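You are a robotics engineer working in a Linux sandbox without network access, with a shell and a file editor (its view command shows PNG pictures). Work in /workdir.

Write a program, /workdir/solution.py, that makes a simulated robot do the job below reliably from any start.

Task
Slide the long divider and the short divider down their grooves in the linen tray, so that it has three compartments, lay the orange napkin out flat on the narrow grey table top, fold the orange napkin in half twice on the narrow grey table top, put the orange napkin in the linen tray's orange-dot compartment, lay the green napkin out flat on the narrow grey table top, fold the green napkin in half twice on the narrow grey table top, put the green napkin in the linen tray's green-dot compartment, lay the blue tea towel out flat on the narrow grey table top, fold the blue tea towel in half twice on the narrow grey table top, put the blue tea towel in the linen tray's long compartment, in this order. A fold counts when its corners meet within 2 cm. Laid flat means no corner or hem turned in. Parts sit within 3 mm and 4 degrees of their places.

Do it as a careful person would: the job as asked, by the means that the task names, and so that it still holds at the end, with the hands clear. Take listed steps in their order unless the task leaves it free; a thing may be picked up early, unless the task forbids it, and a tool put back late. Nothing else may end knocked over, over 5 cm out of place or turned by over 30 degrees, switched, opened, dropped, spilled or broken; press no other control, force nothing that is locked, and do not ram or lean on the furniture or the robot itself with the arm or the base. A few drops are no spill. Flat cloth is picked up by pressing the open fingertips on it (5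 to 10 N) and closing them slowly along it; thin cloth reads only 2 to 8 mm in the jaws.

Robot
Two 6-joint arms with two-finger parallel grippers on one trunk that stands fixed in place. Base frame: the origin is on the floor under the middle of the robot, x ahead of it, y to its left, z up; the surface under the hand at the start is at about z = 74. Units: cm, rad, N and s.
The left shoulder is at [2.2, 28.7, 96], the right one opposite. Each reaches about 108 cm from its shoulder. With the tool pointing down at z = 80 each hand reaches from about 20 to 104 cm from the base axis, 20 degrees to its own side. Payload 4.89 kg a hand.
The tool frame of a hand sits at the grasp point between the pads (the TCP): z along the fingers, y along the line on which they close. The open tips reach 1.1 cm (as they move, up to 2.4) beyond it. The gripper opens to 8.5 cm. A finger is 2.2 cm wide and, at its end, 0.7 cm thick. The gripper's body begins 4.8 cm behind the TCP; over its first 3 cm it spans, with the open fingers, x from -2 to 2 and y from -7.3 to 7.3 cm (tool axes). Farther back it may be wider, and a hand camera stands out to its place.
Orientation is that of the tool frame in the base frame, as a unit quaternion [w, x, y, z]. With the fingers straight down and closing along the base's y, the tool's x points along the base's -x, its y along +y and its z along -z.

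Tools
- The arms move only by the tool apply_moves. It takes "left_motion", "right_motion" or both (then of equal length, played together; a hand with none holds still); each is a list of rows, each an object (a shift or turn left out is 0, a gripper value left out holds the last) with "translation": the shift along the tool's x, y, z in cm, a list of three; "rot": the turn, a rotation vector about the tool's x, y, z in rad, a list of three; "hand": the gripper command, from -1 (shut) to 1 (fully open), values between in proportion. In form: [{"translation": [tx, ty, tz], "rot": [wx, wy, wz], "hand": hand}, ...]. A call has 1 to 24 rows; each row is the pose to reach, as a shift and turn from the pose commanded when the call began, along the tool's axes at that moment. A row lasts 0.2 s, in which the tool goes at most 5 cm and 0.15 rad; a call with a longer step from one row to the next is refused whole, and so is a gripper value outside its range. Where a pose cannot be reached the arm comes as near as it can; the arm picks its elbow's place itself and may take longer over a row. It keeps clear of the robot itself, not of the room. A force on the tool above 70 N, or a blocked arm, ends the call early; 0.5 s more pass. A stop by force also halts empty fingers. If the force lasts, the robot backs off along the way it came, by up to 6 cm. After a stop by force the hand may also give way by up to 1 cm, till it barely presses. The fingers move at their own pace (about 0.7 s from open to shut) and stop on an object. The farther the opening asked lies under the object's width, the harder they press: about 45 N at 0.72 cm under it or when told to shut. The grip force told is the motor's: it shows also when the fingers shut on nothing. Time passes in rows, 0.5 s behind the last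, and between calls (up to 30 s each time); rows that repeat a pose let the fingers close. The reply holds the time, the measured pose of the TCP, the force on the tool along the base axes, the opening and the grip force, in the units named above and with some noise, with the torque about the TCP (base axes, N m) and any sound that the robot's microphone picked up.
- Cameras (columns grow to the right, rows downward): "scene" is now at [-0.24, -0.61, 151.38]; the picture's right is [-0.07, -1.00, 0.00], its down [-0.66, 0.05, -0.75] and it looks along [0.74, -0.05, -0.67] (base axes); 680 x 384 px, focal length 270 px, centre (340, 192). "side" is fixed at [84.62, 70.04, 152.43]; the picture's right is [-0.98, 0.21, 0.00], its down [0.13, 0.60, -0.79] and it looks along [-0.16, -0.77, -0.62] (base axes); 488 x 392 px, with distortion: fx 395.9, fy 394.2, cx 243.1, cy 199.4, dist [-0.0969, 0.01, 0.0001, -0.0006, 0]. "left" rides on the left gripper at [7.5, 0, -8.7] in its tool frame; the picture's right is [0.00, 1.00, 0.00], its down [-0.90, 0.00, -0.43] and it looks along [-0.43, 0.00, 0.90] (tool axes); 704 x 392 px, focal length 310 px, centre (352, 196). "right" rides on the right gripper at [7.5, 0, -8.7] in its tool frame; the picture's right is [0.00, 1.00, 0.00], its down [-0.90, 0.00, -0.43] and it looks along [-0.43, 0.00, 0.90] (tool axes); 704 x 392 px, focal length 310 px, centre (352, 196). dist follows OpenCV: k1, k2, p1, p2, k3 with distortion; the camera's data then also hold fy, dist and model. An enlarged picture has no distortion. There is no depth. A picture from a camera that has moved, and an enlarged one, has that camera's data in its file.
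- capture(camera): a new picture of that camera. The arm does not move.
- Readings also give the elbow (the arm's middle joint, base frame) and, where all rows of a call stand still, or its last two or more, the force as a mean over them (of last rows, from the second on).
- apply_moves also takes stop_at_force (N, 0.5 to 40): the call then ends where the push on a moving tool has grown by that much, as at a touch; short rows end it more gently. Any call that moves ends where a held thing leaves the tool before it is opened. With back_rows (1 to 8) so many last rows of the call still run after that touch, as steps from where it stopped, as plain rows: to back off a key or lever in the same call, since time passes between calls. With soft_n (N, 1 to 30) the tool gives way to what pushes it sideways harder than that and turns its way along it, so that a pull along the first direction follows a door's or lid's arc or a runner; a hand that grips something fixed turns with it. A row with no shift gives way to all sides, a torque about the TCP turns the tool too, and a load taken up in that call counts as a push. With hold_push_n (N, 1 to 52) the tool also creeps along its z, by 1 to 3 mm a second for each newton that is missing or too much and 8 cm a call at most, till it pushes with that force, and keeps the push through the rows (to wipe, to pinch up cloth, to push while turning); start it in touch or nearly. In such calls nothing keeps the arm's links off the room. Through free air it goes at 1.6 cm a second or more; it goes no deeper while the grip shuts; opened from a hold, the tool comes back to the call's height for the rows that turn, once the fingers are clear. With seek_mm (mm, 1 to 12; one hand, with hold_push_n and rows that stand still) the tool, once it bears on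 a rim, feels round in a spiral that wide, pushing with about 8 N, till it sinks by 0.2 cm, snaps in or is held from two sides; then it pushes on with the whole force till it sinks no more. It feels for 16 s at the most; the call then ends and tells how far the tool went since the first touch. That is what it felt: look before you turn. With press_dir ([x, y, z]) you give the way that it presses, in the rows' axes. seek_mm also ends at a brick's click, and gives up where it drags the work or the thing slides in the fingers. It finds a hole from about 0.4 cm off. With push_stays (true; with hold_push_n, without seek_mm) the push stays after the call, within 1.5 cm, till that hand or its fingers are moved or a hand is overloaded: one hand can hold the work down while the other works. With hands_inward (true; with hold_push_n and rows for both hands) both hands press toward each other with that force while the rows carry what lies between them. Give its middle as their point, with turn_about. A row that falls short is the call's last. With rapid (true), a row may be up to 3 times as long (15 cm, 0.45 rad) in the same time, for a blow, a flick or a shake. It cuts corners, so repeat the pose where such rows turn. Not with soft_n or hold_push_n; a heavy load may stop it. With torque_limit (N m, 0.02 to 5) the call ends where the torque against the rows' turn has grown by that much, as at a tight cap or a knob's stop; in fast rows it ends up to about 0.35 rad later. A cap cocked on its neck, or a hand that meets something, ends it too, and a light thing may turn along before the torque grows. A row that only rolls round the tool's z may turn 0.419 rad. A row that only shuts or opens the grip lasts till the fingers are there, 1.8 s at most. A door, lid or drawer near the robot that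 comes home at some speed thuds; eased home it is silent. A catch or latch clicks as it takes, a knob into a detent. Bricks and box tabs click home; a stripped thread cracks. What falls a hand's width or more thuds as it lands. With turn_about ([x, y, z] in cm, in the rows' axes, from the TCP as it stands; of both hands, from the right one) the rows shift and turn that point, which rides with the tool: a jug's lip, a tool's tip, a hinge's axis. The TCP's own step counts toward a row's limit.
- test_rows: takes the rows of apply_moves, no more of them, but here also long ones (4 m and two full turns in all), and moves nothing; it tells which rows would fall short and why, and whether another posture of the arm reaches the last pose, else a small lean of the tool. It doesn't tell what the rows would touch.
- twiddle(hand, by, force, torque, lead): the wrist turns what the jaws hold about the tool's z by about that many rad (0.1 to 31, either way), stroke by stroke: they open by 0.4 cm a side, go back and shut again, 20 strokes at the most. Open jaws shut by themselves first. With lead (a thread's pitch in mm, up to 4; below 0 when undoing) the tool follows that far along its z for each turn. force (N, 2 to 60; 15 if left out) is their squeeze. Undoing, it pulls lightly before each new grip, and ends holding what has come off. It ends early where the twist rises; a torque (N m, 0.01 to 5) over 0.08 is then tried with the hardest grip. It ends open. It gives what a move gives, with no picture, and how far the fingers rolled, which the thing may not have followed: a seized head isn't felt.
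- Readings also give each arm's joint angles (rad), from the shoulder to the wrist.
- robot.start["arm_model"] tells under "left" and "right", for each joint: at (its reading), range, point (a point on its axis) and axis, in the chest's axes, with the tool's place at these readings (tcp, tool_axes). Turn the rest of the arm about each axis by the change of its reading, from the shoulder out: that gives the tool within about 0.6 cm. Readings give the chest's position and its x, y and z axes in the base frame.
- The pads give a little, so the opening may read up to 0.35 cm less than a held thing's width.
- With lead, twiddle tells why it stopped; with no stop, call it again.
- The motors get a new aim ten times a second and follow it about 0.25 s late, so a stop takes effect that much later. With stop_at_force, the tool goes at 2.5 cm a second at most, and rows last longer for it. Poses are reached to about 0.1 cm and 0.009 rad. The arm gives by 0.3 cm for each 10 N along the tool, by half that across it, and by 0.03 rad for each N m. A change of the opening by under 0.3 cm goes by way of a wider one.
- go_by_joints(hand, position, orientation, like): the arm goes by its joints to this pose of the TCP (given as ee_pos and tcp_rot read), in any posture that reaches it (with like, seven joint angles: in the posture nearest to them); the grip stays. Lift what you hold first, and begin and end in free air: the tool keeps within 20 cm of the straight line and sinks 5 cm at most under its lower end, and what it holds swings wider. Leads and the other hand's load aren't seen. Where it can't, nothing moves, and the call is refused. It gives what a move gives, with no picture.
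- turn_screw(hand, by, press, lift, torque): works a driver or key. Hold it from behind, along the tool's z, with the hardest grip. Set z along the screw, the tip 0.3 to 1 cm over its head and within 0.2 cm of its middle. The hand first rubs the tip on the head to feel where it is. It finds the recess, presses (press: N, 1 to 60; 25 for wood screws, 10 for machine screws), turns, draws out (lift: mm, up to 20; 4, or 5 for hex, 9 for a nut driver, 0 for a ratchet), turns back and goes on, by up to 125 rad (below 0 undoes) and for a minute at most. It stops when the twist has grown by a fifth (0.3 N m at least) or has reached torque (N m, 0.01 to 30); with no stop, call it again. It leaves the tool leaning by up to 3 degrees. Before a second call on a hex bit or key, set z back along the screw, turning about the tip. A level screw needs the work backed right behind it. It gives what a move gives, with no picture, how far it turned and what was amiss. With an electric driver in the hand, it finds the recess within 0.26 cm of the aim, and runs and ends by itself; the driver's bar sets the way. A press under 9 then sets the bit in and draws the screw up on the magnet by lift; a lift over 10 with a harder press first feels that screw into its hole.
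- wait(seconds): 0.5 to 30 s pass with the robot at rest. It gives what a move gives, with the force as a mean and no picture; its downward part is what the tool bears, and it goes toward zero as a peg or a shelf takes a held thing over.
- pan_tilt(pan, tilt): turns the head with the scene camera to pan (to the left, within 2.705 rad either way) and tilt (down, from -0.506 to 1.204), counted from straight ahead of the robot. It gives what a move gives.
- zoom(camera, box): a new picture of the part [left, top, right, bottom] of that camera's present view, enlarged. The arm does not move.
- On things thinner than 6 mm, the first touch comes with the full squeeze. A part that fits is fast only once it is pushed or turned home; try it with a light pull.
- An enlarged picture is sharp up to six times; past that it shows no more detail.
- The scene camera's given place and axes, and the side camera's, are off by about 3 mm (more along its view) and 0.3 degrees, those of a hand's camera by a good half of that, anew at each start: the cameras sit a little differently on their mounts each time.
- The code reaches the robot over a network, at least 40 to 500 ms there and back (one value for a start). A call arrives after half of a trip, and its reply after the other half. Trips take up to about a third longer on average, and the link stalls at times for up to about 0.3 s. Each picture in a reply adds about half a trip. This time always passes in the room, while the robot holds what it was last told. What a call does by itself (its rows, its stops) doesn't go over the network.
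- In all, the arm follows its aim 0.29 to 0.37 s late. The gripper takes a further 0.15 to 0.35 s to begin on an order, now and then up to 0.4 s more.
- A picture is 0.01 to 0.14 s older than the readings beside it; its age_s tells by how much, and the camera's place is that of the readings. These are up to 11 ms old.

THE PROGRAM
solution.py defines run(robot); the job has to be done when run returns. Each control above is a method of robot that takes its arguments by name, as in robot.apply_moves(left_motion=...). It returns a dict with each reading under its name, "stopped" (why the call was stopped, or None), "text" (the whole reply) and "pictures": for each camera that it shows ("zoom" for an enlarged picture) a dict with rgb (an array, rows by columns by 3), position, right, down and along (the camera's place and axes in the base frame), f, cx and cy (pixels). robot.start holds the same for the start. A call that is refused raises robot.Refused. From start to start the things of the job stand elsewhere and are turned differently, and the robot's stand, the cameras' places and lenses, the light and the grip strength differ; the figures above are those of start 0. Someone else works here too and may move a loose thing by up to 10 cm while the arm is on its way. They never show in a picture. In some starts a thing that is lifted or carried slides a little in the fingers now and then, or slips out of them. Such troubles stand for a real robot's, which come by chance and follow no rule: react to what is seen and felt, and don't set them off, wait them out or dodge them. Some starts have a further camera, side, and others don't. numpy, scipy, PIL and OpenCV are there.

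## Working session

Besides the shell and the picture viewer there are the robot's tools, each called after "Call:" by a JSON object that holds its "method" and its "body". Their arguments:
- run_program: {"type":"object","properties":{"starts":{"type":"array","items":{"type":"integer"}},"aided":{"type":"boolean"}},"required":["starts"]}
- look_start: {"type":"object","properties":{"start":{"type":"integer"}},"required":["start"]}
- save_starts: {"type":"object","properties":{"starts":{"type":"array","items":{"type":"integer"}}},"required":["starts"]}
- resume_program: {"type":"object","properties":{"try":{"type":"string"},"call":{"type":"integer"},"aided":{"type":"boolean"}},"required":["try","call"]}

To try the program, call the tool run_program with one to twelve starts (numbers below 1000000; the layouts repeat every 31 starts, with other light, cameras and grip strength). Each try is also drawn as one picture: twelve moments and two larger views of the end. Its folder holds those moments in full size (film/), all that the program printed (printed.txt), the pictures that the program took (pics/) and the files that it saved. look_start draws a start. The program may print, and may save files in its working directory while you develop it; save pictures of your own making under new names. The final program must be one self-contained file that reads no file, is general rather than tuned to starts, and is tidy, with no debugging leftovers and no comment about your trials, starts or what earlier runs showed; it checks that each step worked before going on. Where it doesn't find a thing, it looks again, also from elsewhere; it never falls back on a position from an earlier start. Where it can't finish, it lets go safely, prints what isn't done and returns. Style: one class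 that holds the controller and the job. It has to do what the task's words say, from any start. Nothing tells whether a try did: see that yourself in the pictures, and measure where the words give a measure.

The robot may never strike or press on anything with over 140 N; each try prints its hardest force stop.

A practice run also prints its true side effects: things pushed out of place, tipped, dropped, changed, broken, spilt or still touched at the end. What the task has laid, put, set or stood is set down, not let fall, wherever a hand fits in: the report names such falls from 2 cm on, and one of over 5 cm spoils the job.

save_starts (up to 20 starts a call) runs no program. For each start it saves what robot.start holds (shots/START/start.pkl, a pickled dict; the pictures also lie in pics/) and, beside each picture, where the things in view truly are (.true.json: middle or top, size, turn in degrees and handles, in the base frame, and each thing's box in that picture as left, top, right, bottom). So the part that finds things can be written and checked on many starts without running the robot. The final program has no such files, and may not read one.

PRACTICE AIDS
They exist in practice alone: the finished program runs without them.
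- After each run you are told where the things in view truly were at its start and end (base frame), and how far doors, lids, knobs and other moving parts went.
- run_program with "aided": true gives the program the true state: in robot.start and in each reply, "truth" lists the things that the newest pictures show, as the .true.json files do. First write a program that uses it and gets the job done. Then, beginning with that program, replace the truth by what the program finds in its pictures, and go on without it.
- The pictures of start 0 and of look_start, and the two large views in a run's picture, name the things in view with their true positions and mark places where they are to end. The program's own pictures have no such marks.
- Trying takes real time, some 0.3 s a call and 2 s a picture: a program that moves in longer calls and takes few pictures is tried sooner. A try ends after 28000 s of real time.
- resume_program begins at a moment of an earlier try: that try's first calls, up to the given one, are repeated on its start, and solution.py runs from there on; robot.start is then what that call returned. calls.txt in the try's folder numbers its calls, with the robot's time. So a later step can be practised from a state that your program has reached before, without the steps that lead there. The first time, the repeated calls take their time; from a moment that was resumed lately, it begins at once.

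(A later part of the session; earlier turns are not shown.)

```bash
cd /workdir; cat src/a_head.py src/a_view.py src/a_xcloth.py
```

```text
"""Fits the dividers into the linen tray, then flattens, folds and stows three cloths.

Lengths are in cm and angles in rad, in the robot's base frame. A hand's pose is the array
[x, y, z, yaw, lean_x, lean_y]: the place of the shut finger tips, the turn about the vertical,
and the way and angle by which the fingers lean from straight down.
"""
from collections import namedtuple
from itertools import combinations, product

import cv2
import numpy as np
from scipy import ndimage
from scipy.optimize import least_squares
from scipy.spatial.transform import Rotation

HANDS = ("left", "right")
SIDE = {"left": 1, "right": -1}
OTHER = {"left": "right", "right": "left"}

TABLE_Z = 74.0
TIP = 2.4                     # from the TCP to the shut finger tips
OPEN = 8.5
TOOL_DOWN = np.diag([-1.0, 1.0, -1.0])
CAMERA_AT = np.array([7.5, 0.0, -8.7])
ARM_BASE = {hand: np.array([6.0, 42.0 * SIDE[hand], 96.0]) for hand in HANDS}
UPPER_ARM, FOREARM, WRIST_OFFSET, WRIST_LINK, HAND_LENGTH = 42.5, 39.2, 13.4, 10.0, 26.6
MAX_STRETCH = 79.5            # from the shoulder to the end of the forearm
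MAX_ROLL = 2.85               # of the last joint
REST = {hand: np.array([50.0, 32.0 * SIDE[hand], 105.0, 0, 0, 0]) for hand in HANDS}

TRAY_SIZE, TRAY_FLOOR_Z, TRAY_RIM_Z = (38.0, 36.8), 74.6, 79.0
DOTS = {"orange": (-9.45, 8.95), "green": (-9.45, -8.95)}        # in the tray's frame
STAND_SIZE, STAND_FLOOR_Z = (5.4, 15.0), 74.5
DIVIDER_HEIGHT, DIVIDER_CHAMFER, DIVIDER_GRIP = 4.8, 0.45, 2.4
Divider = namedtuple("Divider", "name size seat ribbed")           # seat: in the tray's frame
DIVIDERS = (Divider("long divider", (0.6, 35.0), (-0.4, 0.0, 0.0), True),
            Divider("short divider", (0.6, 17.3), (-9.45, 0.0, np.pi / 2), False))
Cloth = namedtuple("Cloth", "name colour size compartment")        # compartment: in the tray's frame
CLOTHS = (Cloth("orange napkin", "orange", (28.0, 28.0), DOTS["orange"]),
          Cloth("green napkin", "green", (28.0, 28.0), DOTS["green"]),
          Cloth("blue tea towel", "blue", (30.0, 42.0), (9.05, 0.0)))
TABLE_FRONT, TABLE_BACK = 61.0, 105.6


class Trouble(Exception):
    """A step did not work out."""


# ---------------------------------------------------------------- geometry

def wrap(angle, period=2 * np.pi):
    return (angle + period / 2) % period - period / 2


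def norm(vector):
    return np.linalg.norm(vector, axis=-1)


def unit(vector):
    vector = np.asarray(vector, float)
    return vector / np.maximum(norm(vector), 1e-9)[..., None]


def heading(angle):
    return np.array([np.cos(angle), np.sin(angle)])


def bearing(vector):
    return np.arctan2(vector[..., 1], vector[..., 0])


def cross2(a, b):
    return a[..., 0] * b[..., 1] - a[..., 1] * b[..., 0]


def at_height(points, z):
    points = np.asarray(points, float)[..., :2]
    return np.concatenate([points, np.broadcast_to(z, points.shape[:-1])[..., None]], -1)


def placed(place, points):
    """Points given in the frame of a thing at place = (x, y, yaw), in the base frame."""
    points = np.array(points, float)
    c, s = heading(place[2])
    points[..., :2] = points[..., :2] @ np.array([[c, s], [-s, c]]) + place[:2]
    return points


def compose(place, inner):
    """The place in the base frame of a thing whose place is `inner` in another thing's frame."""
    return np.append(placed(place, inner[:2]), place[2] + inner[2])


def rectangle(length, width):
    return np.array([[1, 1], [-1, 1], [-1, -1], [1, -1]]) * [length / 2, width / 2]


def pose(xy, z, yaw=0.0, lean=(0.0, 0.0)):
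    return np.array([xy[0], xy[1], z, yaw, lean[0], lean[1]], float)


def shifted(poses, dx=0.0, dy=0.0, dz=0.0):
    return poses + np.array([dx, dy, dz, 0, 0, 0])


def tool_axes(poses):
    """Rotation matrices of the tool frame."""
    poses = np.asarray(poses, float)
    zero = np.zeros_like(poses[..., 0])
    lean = Rotation.from_rotvec(np.stack([poses[..., 5], -poses[..., 4], zero], -1))
    turn = Rotation.from_rotvec(np.stack([zero, zero, poses[..., 3]], -1))
    return (lean * turn).as_matrix() @ TOOL_DOWN


def pose_of(hand, tcp, axes):
    """The pose of a hand whose tool frame has this origin and these axes."""
    along = axes[:, 2]
    lean = unit(along[:2]) * np.arctan2(norm(along[:2]), -along[2])
    turn = Rotation.from_rotvec([-lean[1], lean[0], 0]).as_matrix() @ axes @ TOOL_DOWN
    tips = tcp + TIP * along
    outward = arm_bearing(hand, tips - HAND_LENGTH * along)
    return pose(tips, tips[2], outward + wrap(bearing(turn[:, 0]) - outward), lean)


def arm_bearing(hand, wrist):
    """The direction of the upright plane in which the arm lies with its wrist there."""
    offset = np.asarray(wrist)[..., :2] - ARM_BASE[hand][:2]
    return bearing(offset) + SIDE[hand] * np.arcsin(np.minimum(1, WRIST_OFFSET / norm(offset)))


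Arm = namedtuple("Arm", "axes wrist link outward sideways stretch roll")


def arm_at(hand, poses):
    """How the arm stands at these poses."""
    axes = tool_axes(poses)
    wrist = poses[..., :3] - HAND_LENGTH * axes[..., 2]
    angle = arm_bearing(hand, wrist)
    outward = at_height(np.moveaxis(heading(angle), 0, -1), 0.0)
    sideways = np.cross([0, 0, 1], outward)
    link = unit(np.cross(axes[..., 2], sideways))
    end = wrist - WRIST_LINK * link - ARM_BASE[hand]
    stretch = np.hypot((end * outward).sum(-1), end[..., 2])
    roll = np.arctan2((link * axes[..., 1]).sum(-1), -(link * axes[..., 0]).sum(-1))
    rough = poses[..., 3] - angle
    return Arm(axes, wrist, link, outward, sideways * SIDE[hand], stretch, rough + wrap(roll - rough))


def within_reach(hand, poses):
    """These poses, with the fingers leaning outward wherever the arm would fall short."""
    poses = np.array(poses, float)
    for _ in range(12):
        excess = np.maximum(arm_at(hand, poses).stretch - MAX_STRETCH, 0)
        if np.all(excess < 0.1):
            break
        away = unit(poses[..., :2] - ARM_BASE[hand][:2])
        poses[..., 4:] += away * np.minimum(excess / 25, 0.2)[..., None]
    return poses


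def handy_yaw(hand, xy, yaw, period=2 * np.pi):
    """The equivalent of this yaw that rolls the wrist least."""
    outward = arm_bearing(hand, xy)
    return outward + wrap(yaw - outward, period)


def arm_spheres(hand, poses, gap):
    """Centres and radii of spheres that cover the hand, the wrist and the forearm."""
    arm = arm_at(hand, poses)
    parts = [(7.5, 0, -11.1, 2.7), (4.5, 0, -14, 2.0), (0, 0, -11.5, 3.8), (0, 0, -15.5, 4.2),
             (0, 0, -20, 4.3), (0, 0, -25, 5.5), (0, 0, -29, 5.5)]
    for side in (1, -1):
        parts += [(0, side * (gap / 2 + 0.4), -1.3, 1.2), (0, side * (gap / 2 + 1.2), -4.5, 1.5),
                  (0, side * (4.4 + 0.11 * gap), -9, 2.1)]
    parts = np.array(parts)
    centres = poses[..., None, :3] + parts[:, :3] @ np.swapaxes(arm.axes, -1, -2)
    joint = arm.wrist - WRIST_LINK * arm.link
    end = joint + WRIST_OFFSET * arm.sideways
    span = unit(end - ARM_BASE[hand])
    upward = np.cross(span, arm.sideways * SIDE[hand])
    bend = np.arccos(np.clip((arm.stretch ** 2 + FOREARM ** 2 - UPPER_ARM ** 2)
                             / (2 * arm.stretch * FOREARM), -1, 1))[..., None]
    to_elbow = np.sin(bend) * upward - np.cos(bend) * span
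    links = [joint + 4 * arm.link, joint - 2 * arm.link, (joint + end) / 2, end]
    links += [end + k * to_elbow for k in (7, 14, 21, 28)]
    return (np.concatenate([centres, np.stack(links, -2)], -2),
            np.concatenate([parts[:, 3], [5.5] * 4, [4.8] * 4]))


def arm_clearance(left, right, gap=OPEN):
    """The least distance between the two arms at these poses."""
    (a, a_radii), (b, b_radii) = arm_spheres("left", left, gap), arm_spheres("right", right, gap)
    return (norm(a[..., None, :] - b[..., None, :, :]) - a_radii[:, None] - b_radii).min((-1, -2))



# ---------------------------------------------------------------- pictures

COLOURS = {                   # ranges of hue and saturation
    "wood": ((29, 66), (0.24, 0.8)),
    "brown": ((8, 29), (0.22, 0.64)),
    "orange": ((8, 30.5), (0.42, 1.0)),
    "green": ((85, 165), (0.22, 1.0)),
    "blue": ((207, 250), (0.28, 1.0)),
}


def white_balance(rgb):
    """Channel gains that turn the nearly grey parts of a picture grey."""
    pixels = rgb[::3, ::3].reshape(-1, 3).astype(np.float32)
    pixels = pixels[(pixels.min(1) > 50) & (pixels.max(1) < 235)]
    gains = np.ones(3, np.float32)
    for limit in (0.3, 0.12):
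        greys = pixels * gains
        greys = greys[greys.min(1) > (1 - limit) * greys.max(1)]
        if len(greys) > 100:
            gains /= np.median(greys / greys.mean(1, keepdims=True), 0)
    return gains


class View:
    """A picture with its camera. `mount` corrects the camera's place (a shift and a turn)."""

    def __init__(self, picture, white, mount):
        self.rgb = picture["rgb"].astype(np.float32) * white / 255
        smooth = cv2.GaussianBlur(self.rgb, (0, 0), 0.7)
        self.hue, self.saturation, self.value = cv2.split(cv2.cvtColor(smooth, cv2.COLOR_RGB2HSV))
        red, green, blue = cv2.split(smooth)
        self.chroma = np.maximum([red - green, (red + green) / 2 - blue], 0)
        self.focal = picture["f"]
        self.centre = np.array([picture["cx"], picture["cy"]]) - 0.5
        self.told_position = np.array(picture["position"], float)
        self.told_axes = np.array([picture[k] for k in ("right", "down", "along")], float).T
        self.clear = np.ones(self.hue.shape, bool)
        self.correct(mount)

    def correct(self, mount):
        self.position = self.told_position + self.told_axes @ mount[:3]
        self.axes = self.told_axes @ Rotation.from_rotvec(mount[3:]).as_matrix()

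    def project(self, points):
        local = (np.asarray(points) - self.position) @ self.axes
        return self.centre + self.focal * local[..., :2] / np.maximum(local[..., 2:], 1e-3)

    def rays(self, pixels):
        return unit(at_height((np.asarray(pixels) - self.centre) / self.focal, 1.0) @ self.axes.T)

    def on_plane(self, pixels, z):
        rays = self.rays(pixels)
        return self.position[:2] + rays[..., :2] * (z - self.position[2]) / np.minimum(rays[..., 2:], -1e-3)

    def sample(self, image, pixels, outside=0.0):
        coordinates = np.moveaxis(np.asarray(pixels)[..., ::-1], -1, 0)
        return ndimage.map_coordinates(np.asarray(image, np.float32), coordinates, order=1, cval=outside)

    def sees(self, points):
        return self.sample(self.clear, self.project(points)) > 0.5

    def mask(self, colour):
        (hue_from, hue_to), (least, most) = COLOURS[colour]
        return ((self.hue >= hue_from) & (self.hue <= hue_to) & (self.value > 0.08)
                & (self.saturation >= least) & (self.saturation <= most))

    def share(self, colour, points):
        """The share of these points that shows this colour."""
        return self.sample(self.mask(colour), self.project(points)).mean()

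    def hide_fingers(self):
        """Marks where a hand camera's own open fingers cover the picture."""
        rays = (np.stack(np.indices(self.hue.shape)[::-1], -1) - self.centre) / self.focal
        across, down = abs(rays[..., 0]), rays[..., 1]
        self.clear &= (across < 0.33) | (down < np.clip(0.13 + 0.75 * (across - 0.45), 0.13, 0.42))

    def hide_spheres(self, centres, radii):
        rays = self.rays(np.stack(np.indices(self.hue.shape)[::-1], -1))
        for offset, radius in zip(centres - self.position, radii):
            self.clear &= rays @ offset < np.sqrt(max(offset @ offset - radius ** 2, 0))


# ---------------------------------------------------------------- finding rigid things

CELL = 0.25                   # of the maps of the table
MAP_ORIGIN = np.array([52.0, -110.0])
MAP = np.stack(np.meshgrid(np.arange(240), np.arange(640), indexing="ij"), -1) * CELL + MAP_ORIGIN


def beyond(place, size, points):
    """How far points lie outside a rectangle; below zero inside it."""
    local = placed([0, 0, -place[2]], np.asarray(points)[..., :2] - place[:2])
    return (abs(local) - np.array(size[:2]) / 2).max(-1)


def colour_map(views, colour, z):
    """For each cell of the map, how well the views agree that it has this colour at height z."""
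    points = at_height(MAP, z)
    total, count = np.full(MAP.shape[:2], 0.0005), np.full(MAP.shape[:2], 0.001)
    for view in views:
        seen = view.sees(points)
        total += seen * view.sample(view.mask(colour), view.project(points))
        count += seen
    return (total / count).astype(np.float32)


def match_rectangle(image, size, margin, step):
    """The place where a rectangle stands out best from its surroundings in a map, and how well."""
    half = int((np.hypot(*size[:2]) / 2 + margin + 2) / CELL)
    points = np.stack(np.mgrid[-half:half + 1, -half:half + 1], -1) * CELL
    best = (-np.inf, None)
    for yaw in np.arange(0, np.pi, step):
        distance = beyond(np.array([0, 0, yaw]), size, points)
        inside = (distance < 0.05) & (distance > -3)
        outside = (distance > margin) & (distance < margin + 1.5)
        kernel = (inside / inside.sum() - outside / outside.sum()).astype(np.float32)
        scores = cv2.filter2D(image, -1, kernel, borderType=cv2.BORDER_REPLICATE)
        cell = np.unravel_index(scores.argmax(), scores.shape)
        if scores[cell] > best[0]:
            best = (scores[cell], np.append(MAP[cell], yaw))
    return best[1], best[0]


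def box_outline(view, place, size, low, high):
    """Points on the edges that bound a box in a view, and the edges' directions, in its frame."""
    corners = rectangle(*size)
    camera = placed([0, 0, -place[2]], view.position[:2] - place[:2])
    points, directions = [], []
    for start, end in zip(corners, np.roll(corners, -1, 0)):
        count = max(int(norm(end - start)), 5)
        along = start + np.linspace(0, 1, count + 4)[2:-2, None] * (end - start)
        points.append(at_height(along, high if cross2(end - start, camera - start) > 0 else low))
        directions.append(at_height(np.tile(unit(end - start), (count, 1)), 0.0))
    return np.concatenate(points), np.concatenate(directions)


def find_edges(view, points, directions, reach):
    """The strongest changes of colour within `reach` cm across an anticlockwise outline; a change
    from a woody colour to a paler one counts most. Returns which points have one, its pixels,
    and the outline's normals in the picture."""
    pixels = view.project(points)
    normals = unit(view.project(points + 0.1 * directions) - pixels)[:, ::-1] * [-1, 1]
    scale = view.focal / norm(points - view.position)
    offsets = np.linspace(-1, 1, 61) * (reach * scale[:, None] + 2)
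    lines = pixels[:, None] + offsets[..., None] * normals[:, None]
    profiles = np.stack([view.sample(channel, lines, np.nan) for channel in view.chroma], -1)
    changes = np.nan_to_num(np.gradient(profiles, axis=1)) / np.diff(offsets)[:, :1, None]
    slopes = norm(changes) * np.where(changes @ [1, 0.5] < 0, 1, 0.3)
    peak = slopes.max(1, keepdims=True)
    near = abs(offsets - np.take_along_axis(offsets, slopes.argmax(1)[:, None], 1)) < 2
    weights = np.maximum(slopes - 0.5 * peak, 0) * near + 1e-12
    found = (peak[:, 0] > 0.012) & (view.sample(view.clear, lines).min(1) > 0.5)
    shift = (weights * offsets).sum(1) / weights.sum(1)
    return found, (pixels + shift[:, None] * normals)[found], normals[found]


def fit_box(views, place, size, low, high, reaches, slack=0.02, mount=None):
    """Refines a box's place on its edges in the views, and with it the camera's mount if one is
    given. Its size may be off by about `slack`. Returns place, size and the share of edges that fit."""
    def misses(values):
        result = []
        for view, points, pixels, normals in edges:
            if mount is not None:
                view.correct(values[5:])
            model = placed(values, points * [*values[3:5], 1])
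            result.append(((view.project(model) - pixels) * normals).sum(1))
        return np.concatenate(result + [(values - expected) / spread[:len(values)]])

    spread = np.array([100, 100, 100, slack, slack, 0.2, 0.2, 0.3, 0.004, 0.004, 0.004])
    values = np.array([*place, *size, *([] if mount is None else mount)], float)
    expected = np.where(np.arange(len(values)) < 5, values, 0)
    for reach in reaches:
        edges, total = [], 0
        for view in views:
            points, directions = box_outline(view, values, values[3:5], low, high)
            found, pixels, normals = find_edges(view, placed(values, points),
                                                placed([0, 0, values[2]], directions), reach)
            edges.append((view, points[found] / [*values[3:5], 1], pixels, normals))
            total += len(points)
        values = least_squares(misses, values, loss="cauchy", f_scale=0.3 + 3 * reach, x_scale="jac").x
    fitting = (abs(misses(values)[:-len(values)]) < 1.2).sum() / total
    if mount is not None:
        mount[:] = values[5:]
    return values[:3], values[3:5], fitting


def centre_between_ends(view, place, length, z):
    """Measures both ends of a thin strip along its y. Returns its place and its length."""
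    ends = []
    for side in (1, -1):
        points = at_height(placed(place, np.linspace([-0.15, length / 2], [0.15, length / 2], 5) * side), z)
        directions = at_height(np.tile(-side * heading(place[2]), (5, 1)), 0.0)
        found, pixels, _ = find_edges(view, points, directions, 1.3)
        if not found.any():
            return place, np.nan
        ends.append(np.median((view.on_plane(pixels, z) - place[:2]) @ heading(place[2] + np.pi / 2)))
    return compose(place, (0, np.mean(ends), 0)), ends[0] - ends[1]


# ---------------------------------------------------------------- finding cloth

Tip = namedtuple("Tip", "xy outward angles index")


def map_coordinates(points):
    return np.moveaxis((np.asarray(points)[..., :2] - MAP_ORIGIN) / CELL, -1, 0)


class Shape:
    """A cloth's outline on the table."""
    STEP = 0.25

    def __init__(self, views, colour, z=TABLE_Z + 0.3):
        self.views = views
        image = ndimage.gaussian_filter(colour_map(views, colour, z), 0.6)
        solid = (image > 0.62) & (MAP[..., 0] < TABLE_BACK + 2)
        labels, count = ndimage.label(ndimage.binary_opening(solid, np.ones((5, 5))))
        sizes = np.bincount(labels.ravel())[1:] * CELL ** 2
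        if not count or sizes.max() < 45:
            raise Trouble(f"no {colour} cloth is in sight")
        core = labels == 1 + sizes.argmax()
        self.mask = ndimage.binary_fill_holes(ndimage.binary_dilation(core, iterations=12, mask=solid))
        self.area = self.mask.sum() * CELL ** 2
        self.centre = MAP[self.mask].mean(0)
        contours = cv2.findContours(self.mask.astype(np.uint8), cv2.RETR_EXTERNAL, cv2.CHAIN_APPROX_NONE)[0]
        ring = max(contours, key=len)[:, 0, ::-1] * CELL + MAP_ORIGIN
        ring = ndimage.gaussian_filter1d(ring, 0.8, axis=0, mode="wrap")
        if cross2(ring, np.roll(ring, -1, 0)).sum() < 0:
            ring = ring[::-1]
        ring = np.vstack([ring, ring[:1]])
        run = np.concatenate([[0], np.cumsum(norm(np.diff(ring, axis=0)))])
        marks = np.arange(0, run[-1], self.STEP)
        self.outline = np.stack([np.interp(marks, run, column) for column in ring.T], -1)

    def angles(self, reach):
        """At each point of the outline, the inner angle at this scale and the outward direction."""
        steps = round(reach / self.STEP)
        ahead = unit(np.roll(self.outline, -steps, 0) - self.outline)
        behind = unit(np.roll(self.outline, steps, 0) - self.outline)
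        angle = (bearing(behind) - bearing(ahead)) % (2 * np.pi)
        return angle, bearing(ahead) + angle / 2 + np.pi

    def tips(self):
        scales = [self.angles(reach) for reach in (1.0, 2.0, 4.0)]
        angle = (scales[0][0] + scales[1][0]) / 2
        lowest = ndimage.minimum_filter1d(angle, 17, mode="wrap")
        return [Tip(self.outline[k], scales[1][1][k], [scale[0][k] for scale in scales], k)
                for k in np.flatnonzero((angle == lowest) & (angle < 2.5))]

    def covers(self, points):
        return ndimage.map_coordinates(self.mask, map_coordinates(points), order=0)

    def box(self):
        """The place and size of the smallest rectangle round the cloth, its x nearest to the base's."""
        centre, size, angle = cv2.minAreaRect(self.outline.astype(np.float32))
        quarters = round(angle / 90)
        return np.array([*centre, np.radians(angle - 90 * quarters)]), np.roll(size, quarters) + CELL

    def corners(self):
        place, size = self.box()
        return placed(place, rectangle(*size))

    def corner_gaps(self):
        return norm(self.corners()[:, None] - self.outline).min(1)
```

```bash
cd /workdir; cat src/b_motion.py src/d_cloth.py src/z_dev.py
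```

```text
class LinenJob:
    """The controller and the job."""

    def __init__(self, robot):
        self.robot = robot
        self.readings = robot.start
        self.white = {name: white_balance(picture["rgb"])
                      for name, picture in robot.start["pictures"].items()}
        self.mount = {name: np.zeros(6) for name in self.white}
        self.tray = None

    # ------------------------------------------------------------ moving

    def command(self, name, **arguments):
        reply = getattr(self.robot, name)(**arguments)
        if "left_ee_pos" in reply:
            self.readings = reply
        return reply

    def tool_frame(self, hand):
        axes = Rotation.from_quat(np.roll(self.readings[hand + "_tcp_rot"], -1)).as_matrix()
        return np.array(self.readings[hand + "_ee_pos"], float), axes

    def where(self, hand):
        return pose_of(hand, *self.tool_frame(hand))

    def gap(self, hand):
        return self.readings[hand + "_finger_gap"]

    def force(self, hand):
        return np.array(self.readings.get(hand + "_mean force", self.readings[hand + "_contact_force"]))

    def rows(self, hand, poses, gaps):
        """Rows of apply_moves through these poses, from where the hand is now."""
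        origin, start = self.tool_frame(hand)
        axes = tool_axes(poses)
        shifts = (poses[:, :3] - TIP * axes[:, :, 2] - origin) @ start
        turns = Rotation.from_matrix(start.T @ axes)
        rows, shift, turn = [], np.zeros(3), Rotation.identity()
        for k, gap in enumerate(gaps):
            step, twist = shifts[k] - shift, (turn.inv() * turns[k]).as_rotvec()
            shift = shift + unit(step) * min(norm(step), 4.97)
            turn = turn * Rotation.from_rotvec(unit(twist) * min(norm(twist), 0.149))
            rows.append({"translation": shift.round(4).tolist(), "rot": turn.as_rotvec().round(5).tolist()})
            if gap is not None:
                rows[-1]["hand"] = float(np.clip(2 * gap / OPEN - 1, -1, 1))
        return rows

    def play(self, tracks, **options):
        """Plays tracks, hand -> (poses, gaps). Returns why they were stopped, or None."""
        count = max(len(poses) for poses, _ in tracks.values())
        for first in range(0, count, 24):
            part = slice(first, first + 24)
            motions = {hand + "_motion": self.rows(hand, np.array(poses)[part], gaps[part])
                       for hand, (poses, gaps) in tracks.items()}
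            stopped = self.command("apply_moves", **motions, **options)["stopped"]
            if stopped:
                return stopped
        return None

    def plan(self, routes, speed):
        """Tracks of equal length through routes, hand -> waypoints; a waypoint is a pose, or
        (pose, gap). The hands reach their k-th waypoints together, at `speed` cm/s at most."""
        last = {hand: self.where(hand) for hand in routes}
        tracks = {hand: ([], []) for hand in routes}
        fine = np.linspace(0, 1, 21)
        for k in range(max(map(len, routes.values()))):
            legs, cost = {}, np.full(len(fine) - 1, 1e-6)
            for hand, route in routes.items():
                waypoint = route[min(k, len(route) - 1)]
                goal, gap = waypoint if isinstance(waypoint, tuple) else (waypoint, None)
                leg = within_reach(hand, last[hand] + fine[:, None] * (goal - last[hand]))
                axes = tool_axes(leg)
                turns = Rotation.from_matrix(np.swapaxes(axes[:-1], 1, 2) @ axes[1:]).magnitude()
                steps = norm(np.diff(leg[:, :3] - TIP * axes[:, :, 2], axis=0))
                cost = np.max([cost, steps / (0.2 * speed), turns / 0.145], axis=0)
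                legs[hand], last[hand] = (leg, gap), goal
            spent = np.concatenate([[0], np.cumsum(cost)])
            marks = np.linspace(0, spent[-1], int(np.ceil(spent[-1])) + 1)[1:]
            for hand, (leg, gap) in legs.items():
                tracks[hand][0].extend(np.array([np.interp(marks, spent, column) for column in leg.T]).T)
                tracks[hand][1].extend([gap] * len(marks))
        return tracks

    def clearance(self, tracks):
        """The least distance between the arms along these tracks."""
        poses = [np.array(tracks[hand][0]) if hand in tracks else self.where(hand) for hand in HANDS]
        gaps = [self.gap(hand) for hand in HANDS]
        gaps += [gap for _, wanted in tracks.values() for gap in wanted if gap is not None]
        return arm_clearance(*poses, max(gaps)).min()

    def move(self, speed=24.0, **routes):
        """Moves the hands through free air; raises Trouble where they do not get there."""
        tracks = self.plan(routes, speed)
        now = arm_clearance(self.where("left"), self.where("right"))
        if self.clearance(tracks) < min(0.0, now - 0.5):
            raise Trouble("the arms would meet")
        stopped = self.play(tracks)
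        if stopped:
            raise Trouble(stopped)
        for hand, (poses, _) in tracks.items():
            if norm(self.where(hand)[:3] - poses[-1][:3]) > 2:
                raise Trouble(f"the {hand} hand fell short")

    def feel(self, hand, goal, force, speed=2.5):
        """Moves a hand toward a pose till it meets this force. Returns whether it did."""
        return bool(self.play(self.plan({hand: [goal]}, speed), stop_at_force=force))

    def set_gap(self, gap, *hands):
        self.play({hand: ([self.where(hand)], [gap]) for hand in hands})

    def grip(self, *hands):
        """Shuts the fingers and waits till they press."""
        self.set_gap(0, *hands)
        for _ in range(4):
            if min(self.readings[hand + "_grip_force"] for hand in hands) > 15:
                break
            self.command("wait", seconds=0.5)

    def rise(self, z, *hands):
        self.move(**{hand: [shifted(self.where(hand), dz=max(z - self.where(hand)[2], 0))]
                     for hand in hands})

    # ------------------------------------------------------------ looking

    def look(self, hand):
        """A view from a hand's camera, with the fingers and the other arm marked as in the way."""
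        picture = self.command("capture", camera=hand)["pictures"][hand]
        view = View(picture, self.white[hand], self.mount[hand])
        view.hide_fingers()
        view.hide_spheres(*arm_spheres(OTHER[hand], self.where(OTHER[hand]), OPEN))
        return view

    def look_at(self, hand, target, height, yaw=0.0, slant=0.3):
        self.move(**{hand: [(self.viewpoint(hand, target, height, yaw, slant), OPEN)]})
        return self.look(hand)

    def look_closely(self, camera, box):
        picture = self.command("zoom", camera=camera, box=[int(v) for v in box])["pictures"]["zoom"]
        return View(picture, self.white[camera], self.mount[camera])

    @staticmethod
    def viewpoint(hand, target, height, yaw, slant=0.3):
        """The pose from which the hand's camera sees a point of the table `slant` ahead."""
        camera = np.asarray(target[:2]) - heading(yaw) * height * np.tan(slant)
        return pose(camera + heading(yaw) * CAMERA_AT[0], TABLE_Z + height + CAMERA_AT[2] - TIP, yaw)

    # ------------------------------------------------------------ handling cloth

    def view_cloth(self, cloth, y):
        """The shape of a cloth that lies near this y."""
        self.rise(84, *HANDS)
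        y = np.clip(y, -25, 15)
        self.move(**{hand: [(self.viewpoint(hand, (83, y + 13 * SIDE[hand]), 47, 0, 0.4), OPEN)]
                     for hand in HANDS})
        return Shape([self.look(hand) for hand in HANDS], cloth.colour)

    def pinch(self, grasps, gap, push=6):
        """Presses the open fingers on the cloth at these poses and closes them along it."""
        self.move(**{hand: [(shifted(grasp, dz=7), gap), shifted(grasp, dz=1.0)]
                     for hand, grasp in grasps.items()})
        gaps = [gap] * 4 + list(np.linspace(gap, 0, 5)[1:])
        self.play({hand: ([self.where(hand)] * len(gaps), gaps) for hand in grasps}, hold_push_n=push)
        self.show("pinch", *grasps)
        if min(self.readings[hand + "_grip_force"] for hand in grasps) < 15:
            self.grip(*grasps)
            self.show("pinch+", *grasps)

    def move_heap(self, hand, shape, goal, floor=TABLE_Z):
        grasp = within_reach(hand, pose(shape.centre, TABLE_Z + 0.3, arm_bearing(hand, shape.centre)))
        self.move(**{hand: [(shifted(grasp, dz=10), 6), shifted(grasp, dz=2.5)]})
        self.feel(hand, grasp, 5)
        self.grip(hand)
        put = pose(goal, floor + 3, arm_bearing(hand, np.array(goal)))
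        self.move(**{hand: [shifted(grasp, dz=20), shifted(put, dz=17), put]})
        self.set_gap(6, hand)
        self.rise(90, hand)

    def route_is_safe(self, routes):
        """Whether the hands can go through these poses together."""
        fine = np.linspace(0, 1, 6)[:, None, None]
        poses = {}
        for hand, route in routes.items():
            route = np.array(route)
            poses[hand] = within_reach(hand, (route[:-1] + fine * np.diff(route, axis=0)).reshape(-1, 6))
            if abs(arm_at(hand, poses[hand]).roll).max() > MAX_ROLL:
                return False
        return arm_clearance(poses["left"], poses["right"], 4).min() > 1

    def plan_spread(self, tips, shape, cloth, y):
        """Routes from the grasps of two tips to where the cloth hangs, and the way to lay it."""
        options = []
        for left, right in (tips, tips[::-1]):
            spots = [tip.xy - heading(tip.outward) * self.inset for tip in (left, right)]
            chord, middle = spots[0] - spots[1], np.mean(spots, 0)
            turn = wrap(np.pi / 2 - bearing(chord))
            if abs(turn) > 2.1:
                continue
            way = 1 if cross2(chord, shape.centre - middle) > 0 else -1
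            hang = np.array([TABLE_FRONT + 4 if way > 0 else TABLE_BACK - 8, y])
            splay = np.clip((20 - norm(chord)) / 25, 0, 0.3)
            choices = []
            for hand, tip, spot in zip(HANDS, (left, right), spots):
                side = SIDE[hand]
                change = turn - way * side * self.slant - wrap(tip.outward - bearing(chord * side))
                choices.append([])
                for flip in (-1, 1):
                    first = handy_yaw(hand, spot, tip.outward + flip * np.pi / 2)
                    grasp = within_reach(hand, pose(spot, TABLE_Z, first, -side * splay * unit(chord)))
                    route = [grasp, shifted(grasp, dz=10)]
                    for part in (0.5, 1):
                        outward = side * heading(bearing(chord) + part * turn)
                        route.append(pose(middle + part * (hang - middle) + outward * norm(chord) / 2,
                                          TABLE_Z + self.hang + 10 * (part - 1), first + part * change,
                                          -splay * outward))
                    if norm(grasp[4:]) < 0.45:
                        choices[-1].append(route)
            for routes in product(*choices):
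                cost = abs(turn) + sum(0.2 * abs(route[-1][3] + route[0][3]) + 3 * norm(route[0][4:]) for route in routes)
                options.append((cost, dict(zip(HANDS, routes)), way))
        for _, routes, way in sorted(options, key=lambda option: option[0]):
            if self.route_is_safe(routes):
                return routes, way
        return None

    def spread(self, routes, way, cloth):
        self.pinch({hand: route[0] for hand, route in routes.items()}, self.pinch_gap)
        self.tag = "pinched"; self.peek(routes["left"][0][:3], 5, "left")
        self.move(**{hand: route[1:] for hand, route in routes.items()})
        self.show("hang", *HANDS)
        now = {hand: self.where(hand) for hand in HANDS}
        room = (self.max_width - (now["left"][1] - now["right"][1])) / 2
        stopped = self.play(self.plan({hand: [shifted(routes[hand][-1], dy=SIDE[hand] * room)] for hand in HANDS}, self.pull_speed),
                            stop_at_force=self.pull)
        now = {hand: self.where(hand) for hand in HANDS}
        width, y = now["left"][1] - now["right"][1], (now["left"][1] + now["right"][1]) / 2
        self.note("stretched", bool(stopped), width, self.corners(cloth.name))
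        self.show("taut", *HANDS)
        self.tag = "taut"; self.peek([now["left"][0], y, TABLE_Z + self.hang / 2], 24)
        length = min(cloth.size) if width > max(cloth.size) - 6 else max(cloth.size)
        start = routes["left"][-1][0]
        end = start + way * 34
        path = [(start, length + 1), (start + way * 6, length - 5), (end - way * 7, 5), (end, 0.8)]
        splay = np.clip((20 - width) / 25, 0, 0.3)
        self.move(**{hand: [pose((x, y + SIDE[hand] * (width / 2 - 0.4)), TABLE_Z + z, routes[hand][-1][3], (0, -SIDE[hand] * splay)) for x, z in path]
                     for hand in HANDS}, speed=18)
        self.show("laid", *HANDS)
        self.let_go(*HANDS)
        self.tag = ""

    def let_go(self, *hands):
        if self.unpinch:
            gaps = [0, 0, 0, 1, 2, 3, 4]
            self.play({hand: ([self.where(hand)] * len(gaps), gaps) for hand in hands}, hold_push_n=2)
        else:
            self.set_gap(4, *hands)

    def drag_out(self, tip, cloth, y):
        """Hangs a cloth from one tip and lays it out across the table."""
        hand = "left" if tip.xy[1] > y else "right"
        spot = tip.xy - heading(tip.outward) * self.inset
        grasp = within_reach(hand, pose(spot, TABLE_Z, handy_yaw(hand, spot, tip.outward + np.pi / 2, np.pi)))
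        self.move(**{OTHER[hand]: [shifted(REST[OTHER[hand]], dy=10 * SIDE[OTHER[hand]])]})
        self.pinch({hand: grasp}, self.pinch_gap)
        length = np.hypot(*cloth.size)
        yaw = grasp[3] + wrap(np.pi - tip.outward, np.pi)
        yaw = yaw if abs(yaw - arm_bearing(hand, spot)) < 2.4 else handy_yaw(hand, spot, yaw, np.pi)
        top = pose((96, y), TABLE_Z + length, yaw)
        self.move(**{hand: [shifted(grasp, dz=18), top]})
        self.play({hand: (within_reach(hand, [shifted(top, dz=dz) for dz in (-8, -8, 0, 0) * 2 + (0,)]), [None] * 9)})
        self.tag = "hung"; self.peek([96, y, TABLE_Z + length / 2], 26); self.tag = ""
        self.move(**{hand: [pose((90, y), TABLE_Z + length - 12, yaw), pose((70, y), TABLE_Z + 7, yaw),
                            pose((63.5, y), TABLE_Z + 0.8, yaw)]}, speed=18)
        self.let_go(hand)

import time, json, traceback
STARTS={(81.7,-57.0):0,(83.5,-62.6):1,(82.7,-57.8):2,(82.7,-62.4):3,(81.3,-57.6):4,(82.3,-64.7):5,(84.8,-63.9):6,(81.9,-59.8):7,(81.3,-58.1):8,(82.6,-56.0):9,(83.2,-55.7):10,(83.8,-66.3):11,(84.5,-72.0):12,(82.3,-59.2):13,(83.1,-60.2):14,(82.8,-67.0):15,(82.5,-59.1):16,(81.8,-58.0):17,(84.6,-55.6):18,(85.8,-57.3):19,(81.7,-56.9):20,(83.2,-60.3):21,(82.8,-65.2):22,(82.8,-58.3):23,(80.9,-72.8):24,(84.0,-57.9):25,(83.2,-59.5):26,(85.8,-59.2):27,(82.6,-56.3):28,(83.0,-63.5):29,(82.9,-55.8):30}
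class Dev(LinenJob):
    def __init__(self,robot):
        self.T={}; self.t0=time.time(); self.f=open('log.txt','w'); self.np=0; self.nc=0; self.tag=''
        self.readings=robot.start
        self.take_truth(robot.start)
        if 'linen tray' in self.T:
            c=self.T['linen tray']['centre']
            self.layout=STARTS[min(STARTS,key=lambda k:np.hypot(k[0]-c[0],k[1]-c[1]))]
        super().__init__(robot)
    def take_truth(self,r):
        for t in r.get('truth',[]): self.T[t['name']]=t
    def note(self,*a):
        def f(x):
            if isinstance(x,(np.ndarray,float,np.floating)): return np.round(np.asarray(x,float),2).tolist()
            if isinstance(x,dict): return {k:f(v) for k,v in x.items()}
            if isinstance(x,(list,tuple)): return [f(v) for v in x]
            return x
        print(f"{self.readings.get('clock',0):6.1f} {time.time()-self.t0:5.0f} c{self.nc} p{self.np}",*[f(x) for x in a],file=self.f,flush=True)
    def command(self,name,**kw):
        r=super().command(name,**kw); self.nc+=1
        self.take_truth(r)
        if r.get('stopped') and 'by as much as was asked' not in r['stopped']: self.note('   STOP',r['stopped'][:140])
        for k in r:
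            if 'sound' in k or 'heard' in k: self.note('   SOUND',r[k])
        if name in ('capture','zoom'):
            pic=list(r['pictures'].values())[0]; self.np+=1
            import sys
            fr=sys._getframe(2); fn=fr.f_code.co_name
            n=f"p{self.np:03d}_{kw['camera']}{'Z' if name=='zoom' else ''}_{self.tag or fn}"
            cv2.imwrite(n+'.png',pic['rgb'][:,:,::-1],[cv2.IMWRITE_PNG_COMPRESSION,1])
            meta={k:(v.tolist() if isinstance(v,np.ndarray) else v) for k,v in pic.items() if k!='rgb'}
            meta['truth']=self.T; meta['now']={k:v for k,v in self.readings.items() if k.startswith(('left_','right_','clock'))}
            meta['white']=self.white[kw['camera']].tolist(); meta['mount']=self.mount[kw['camera']].tolist()
            json.dump(meta,open(n+'.json','w'))
        return r
    def show(self,tag,*hs):
        n=self.readings
        for h in hs: self.note(tag,h,self.where(h),'F',self.force(h),'gap',n[h+'_finger_gap'],'gf',n[h+'_grip_force'])
    def zoom_at(self,view,camera,point,half):
        u,v=view.project(point); h,w=view.hue.shape
        hh=max(view.focal*half/norm(np.asarray(point)-view.position),h/12); hw=hh*w/h
        u=np.clip(u,hw,w-hw); v=np.clip(v,hh,h-hh)
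        return self.look_closely(camera,[u-hw,v-hh,u+hw,v+hh])
    def corners(self,name): return np.array(self.T[name]['corners'])
def _peek(self,point,half,cam='scene'):
    if cam=='scene':
        v=View(self.robot.start['pictures']['scene'],self.white['scene'],np.zeros(6)); self.zoom_at(v,'scene',np.array(point,float),half)
    else: self.command('capture',camera=cam)
Dev.peek=_peek
```

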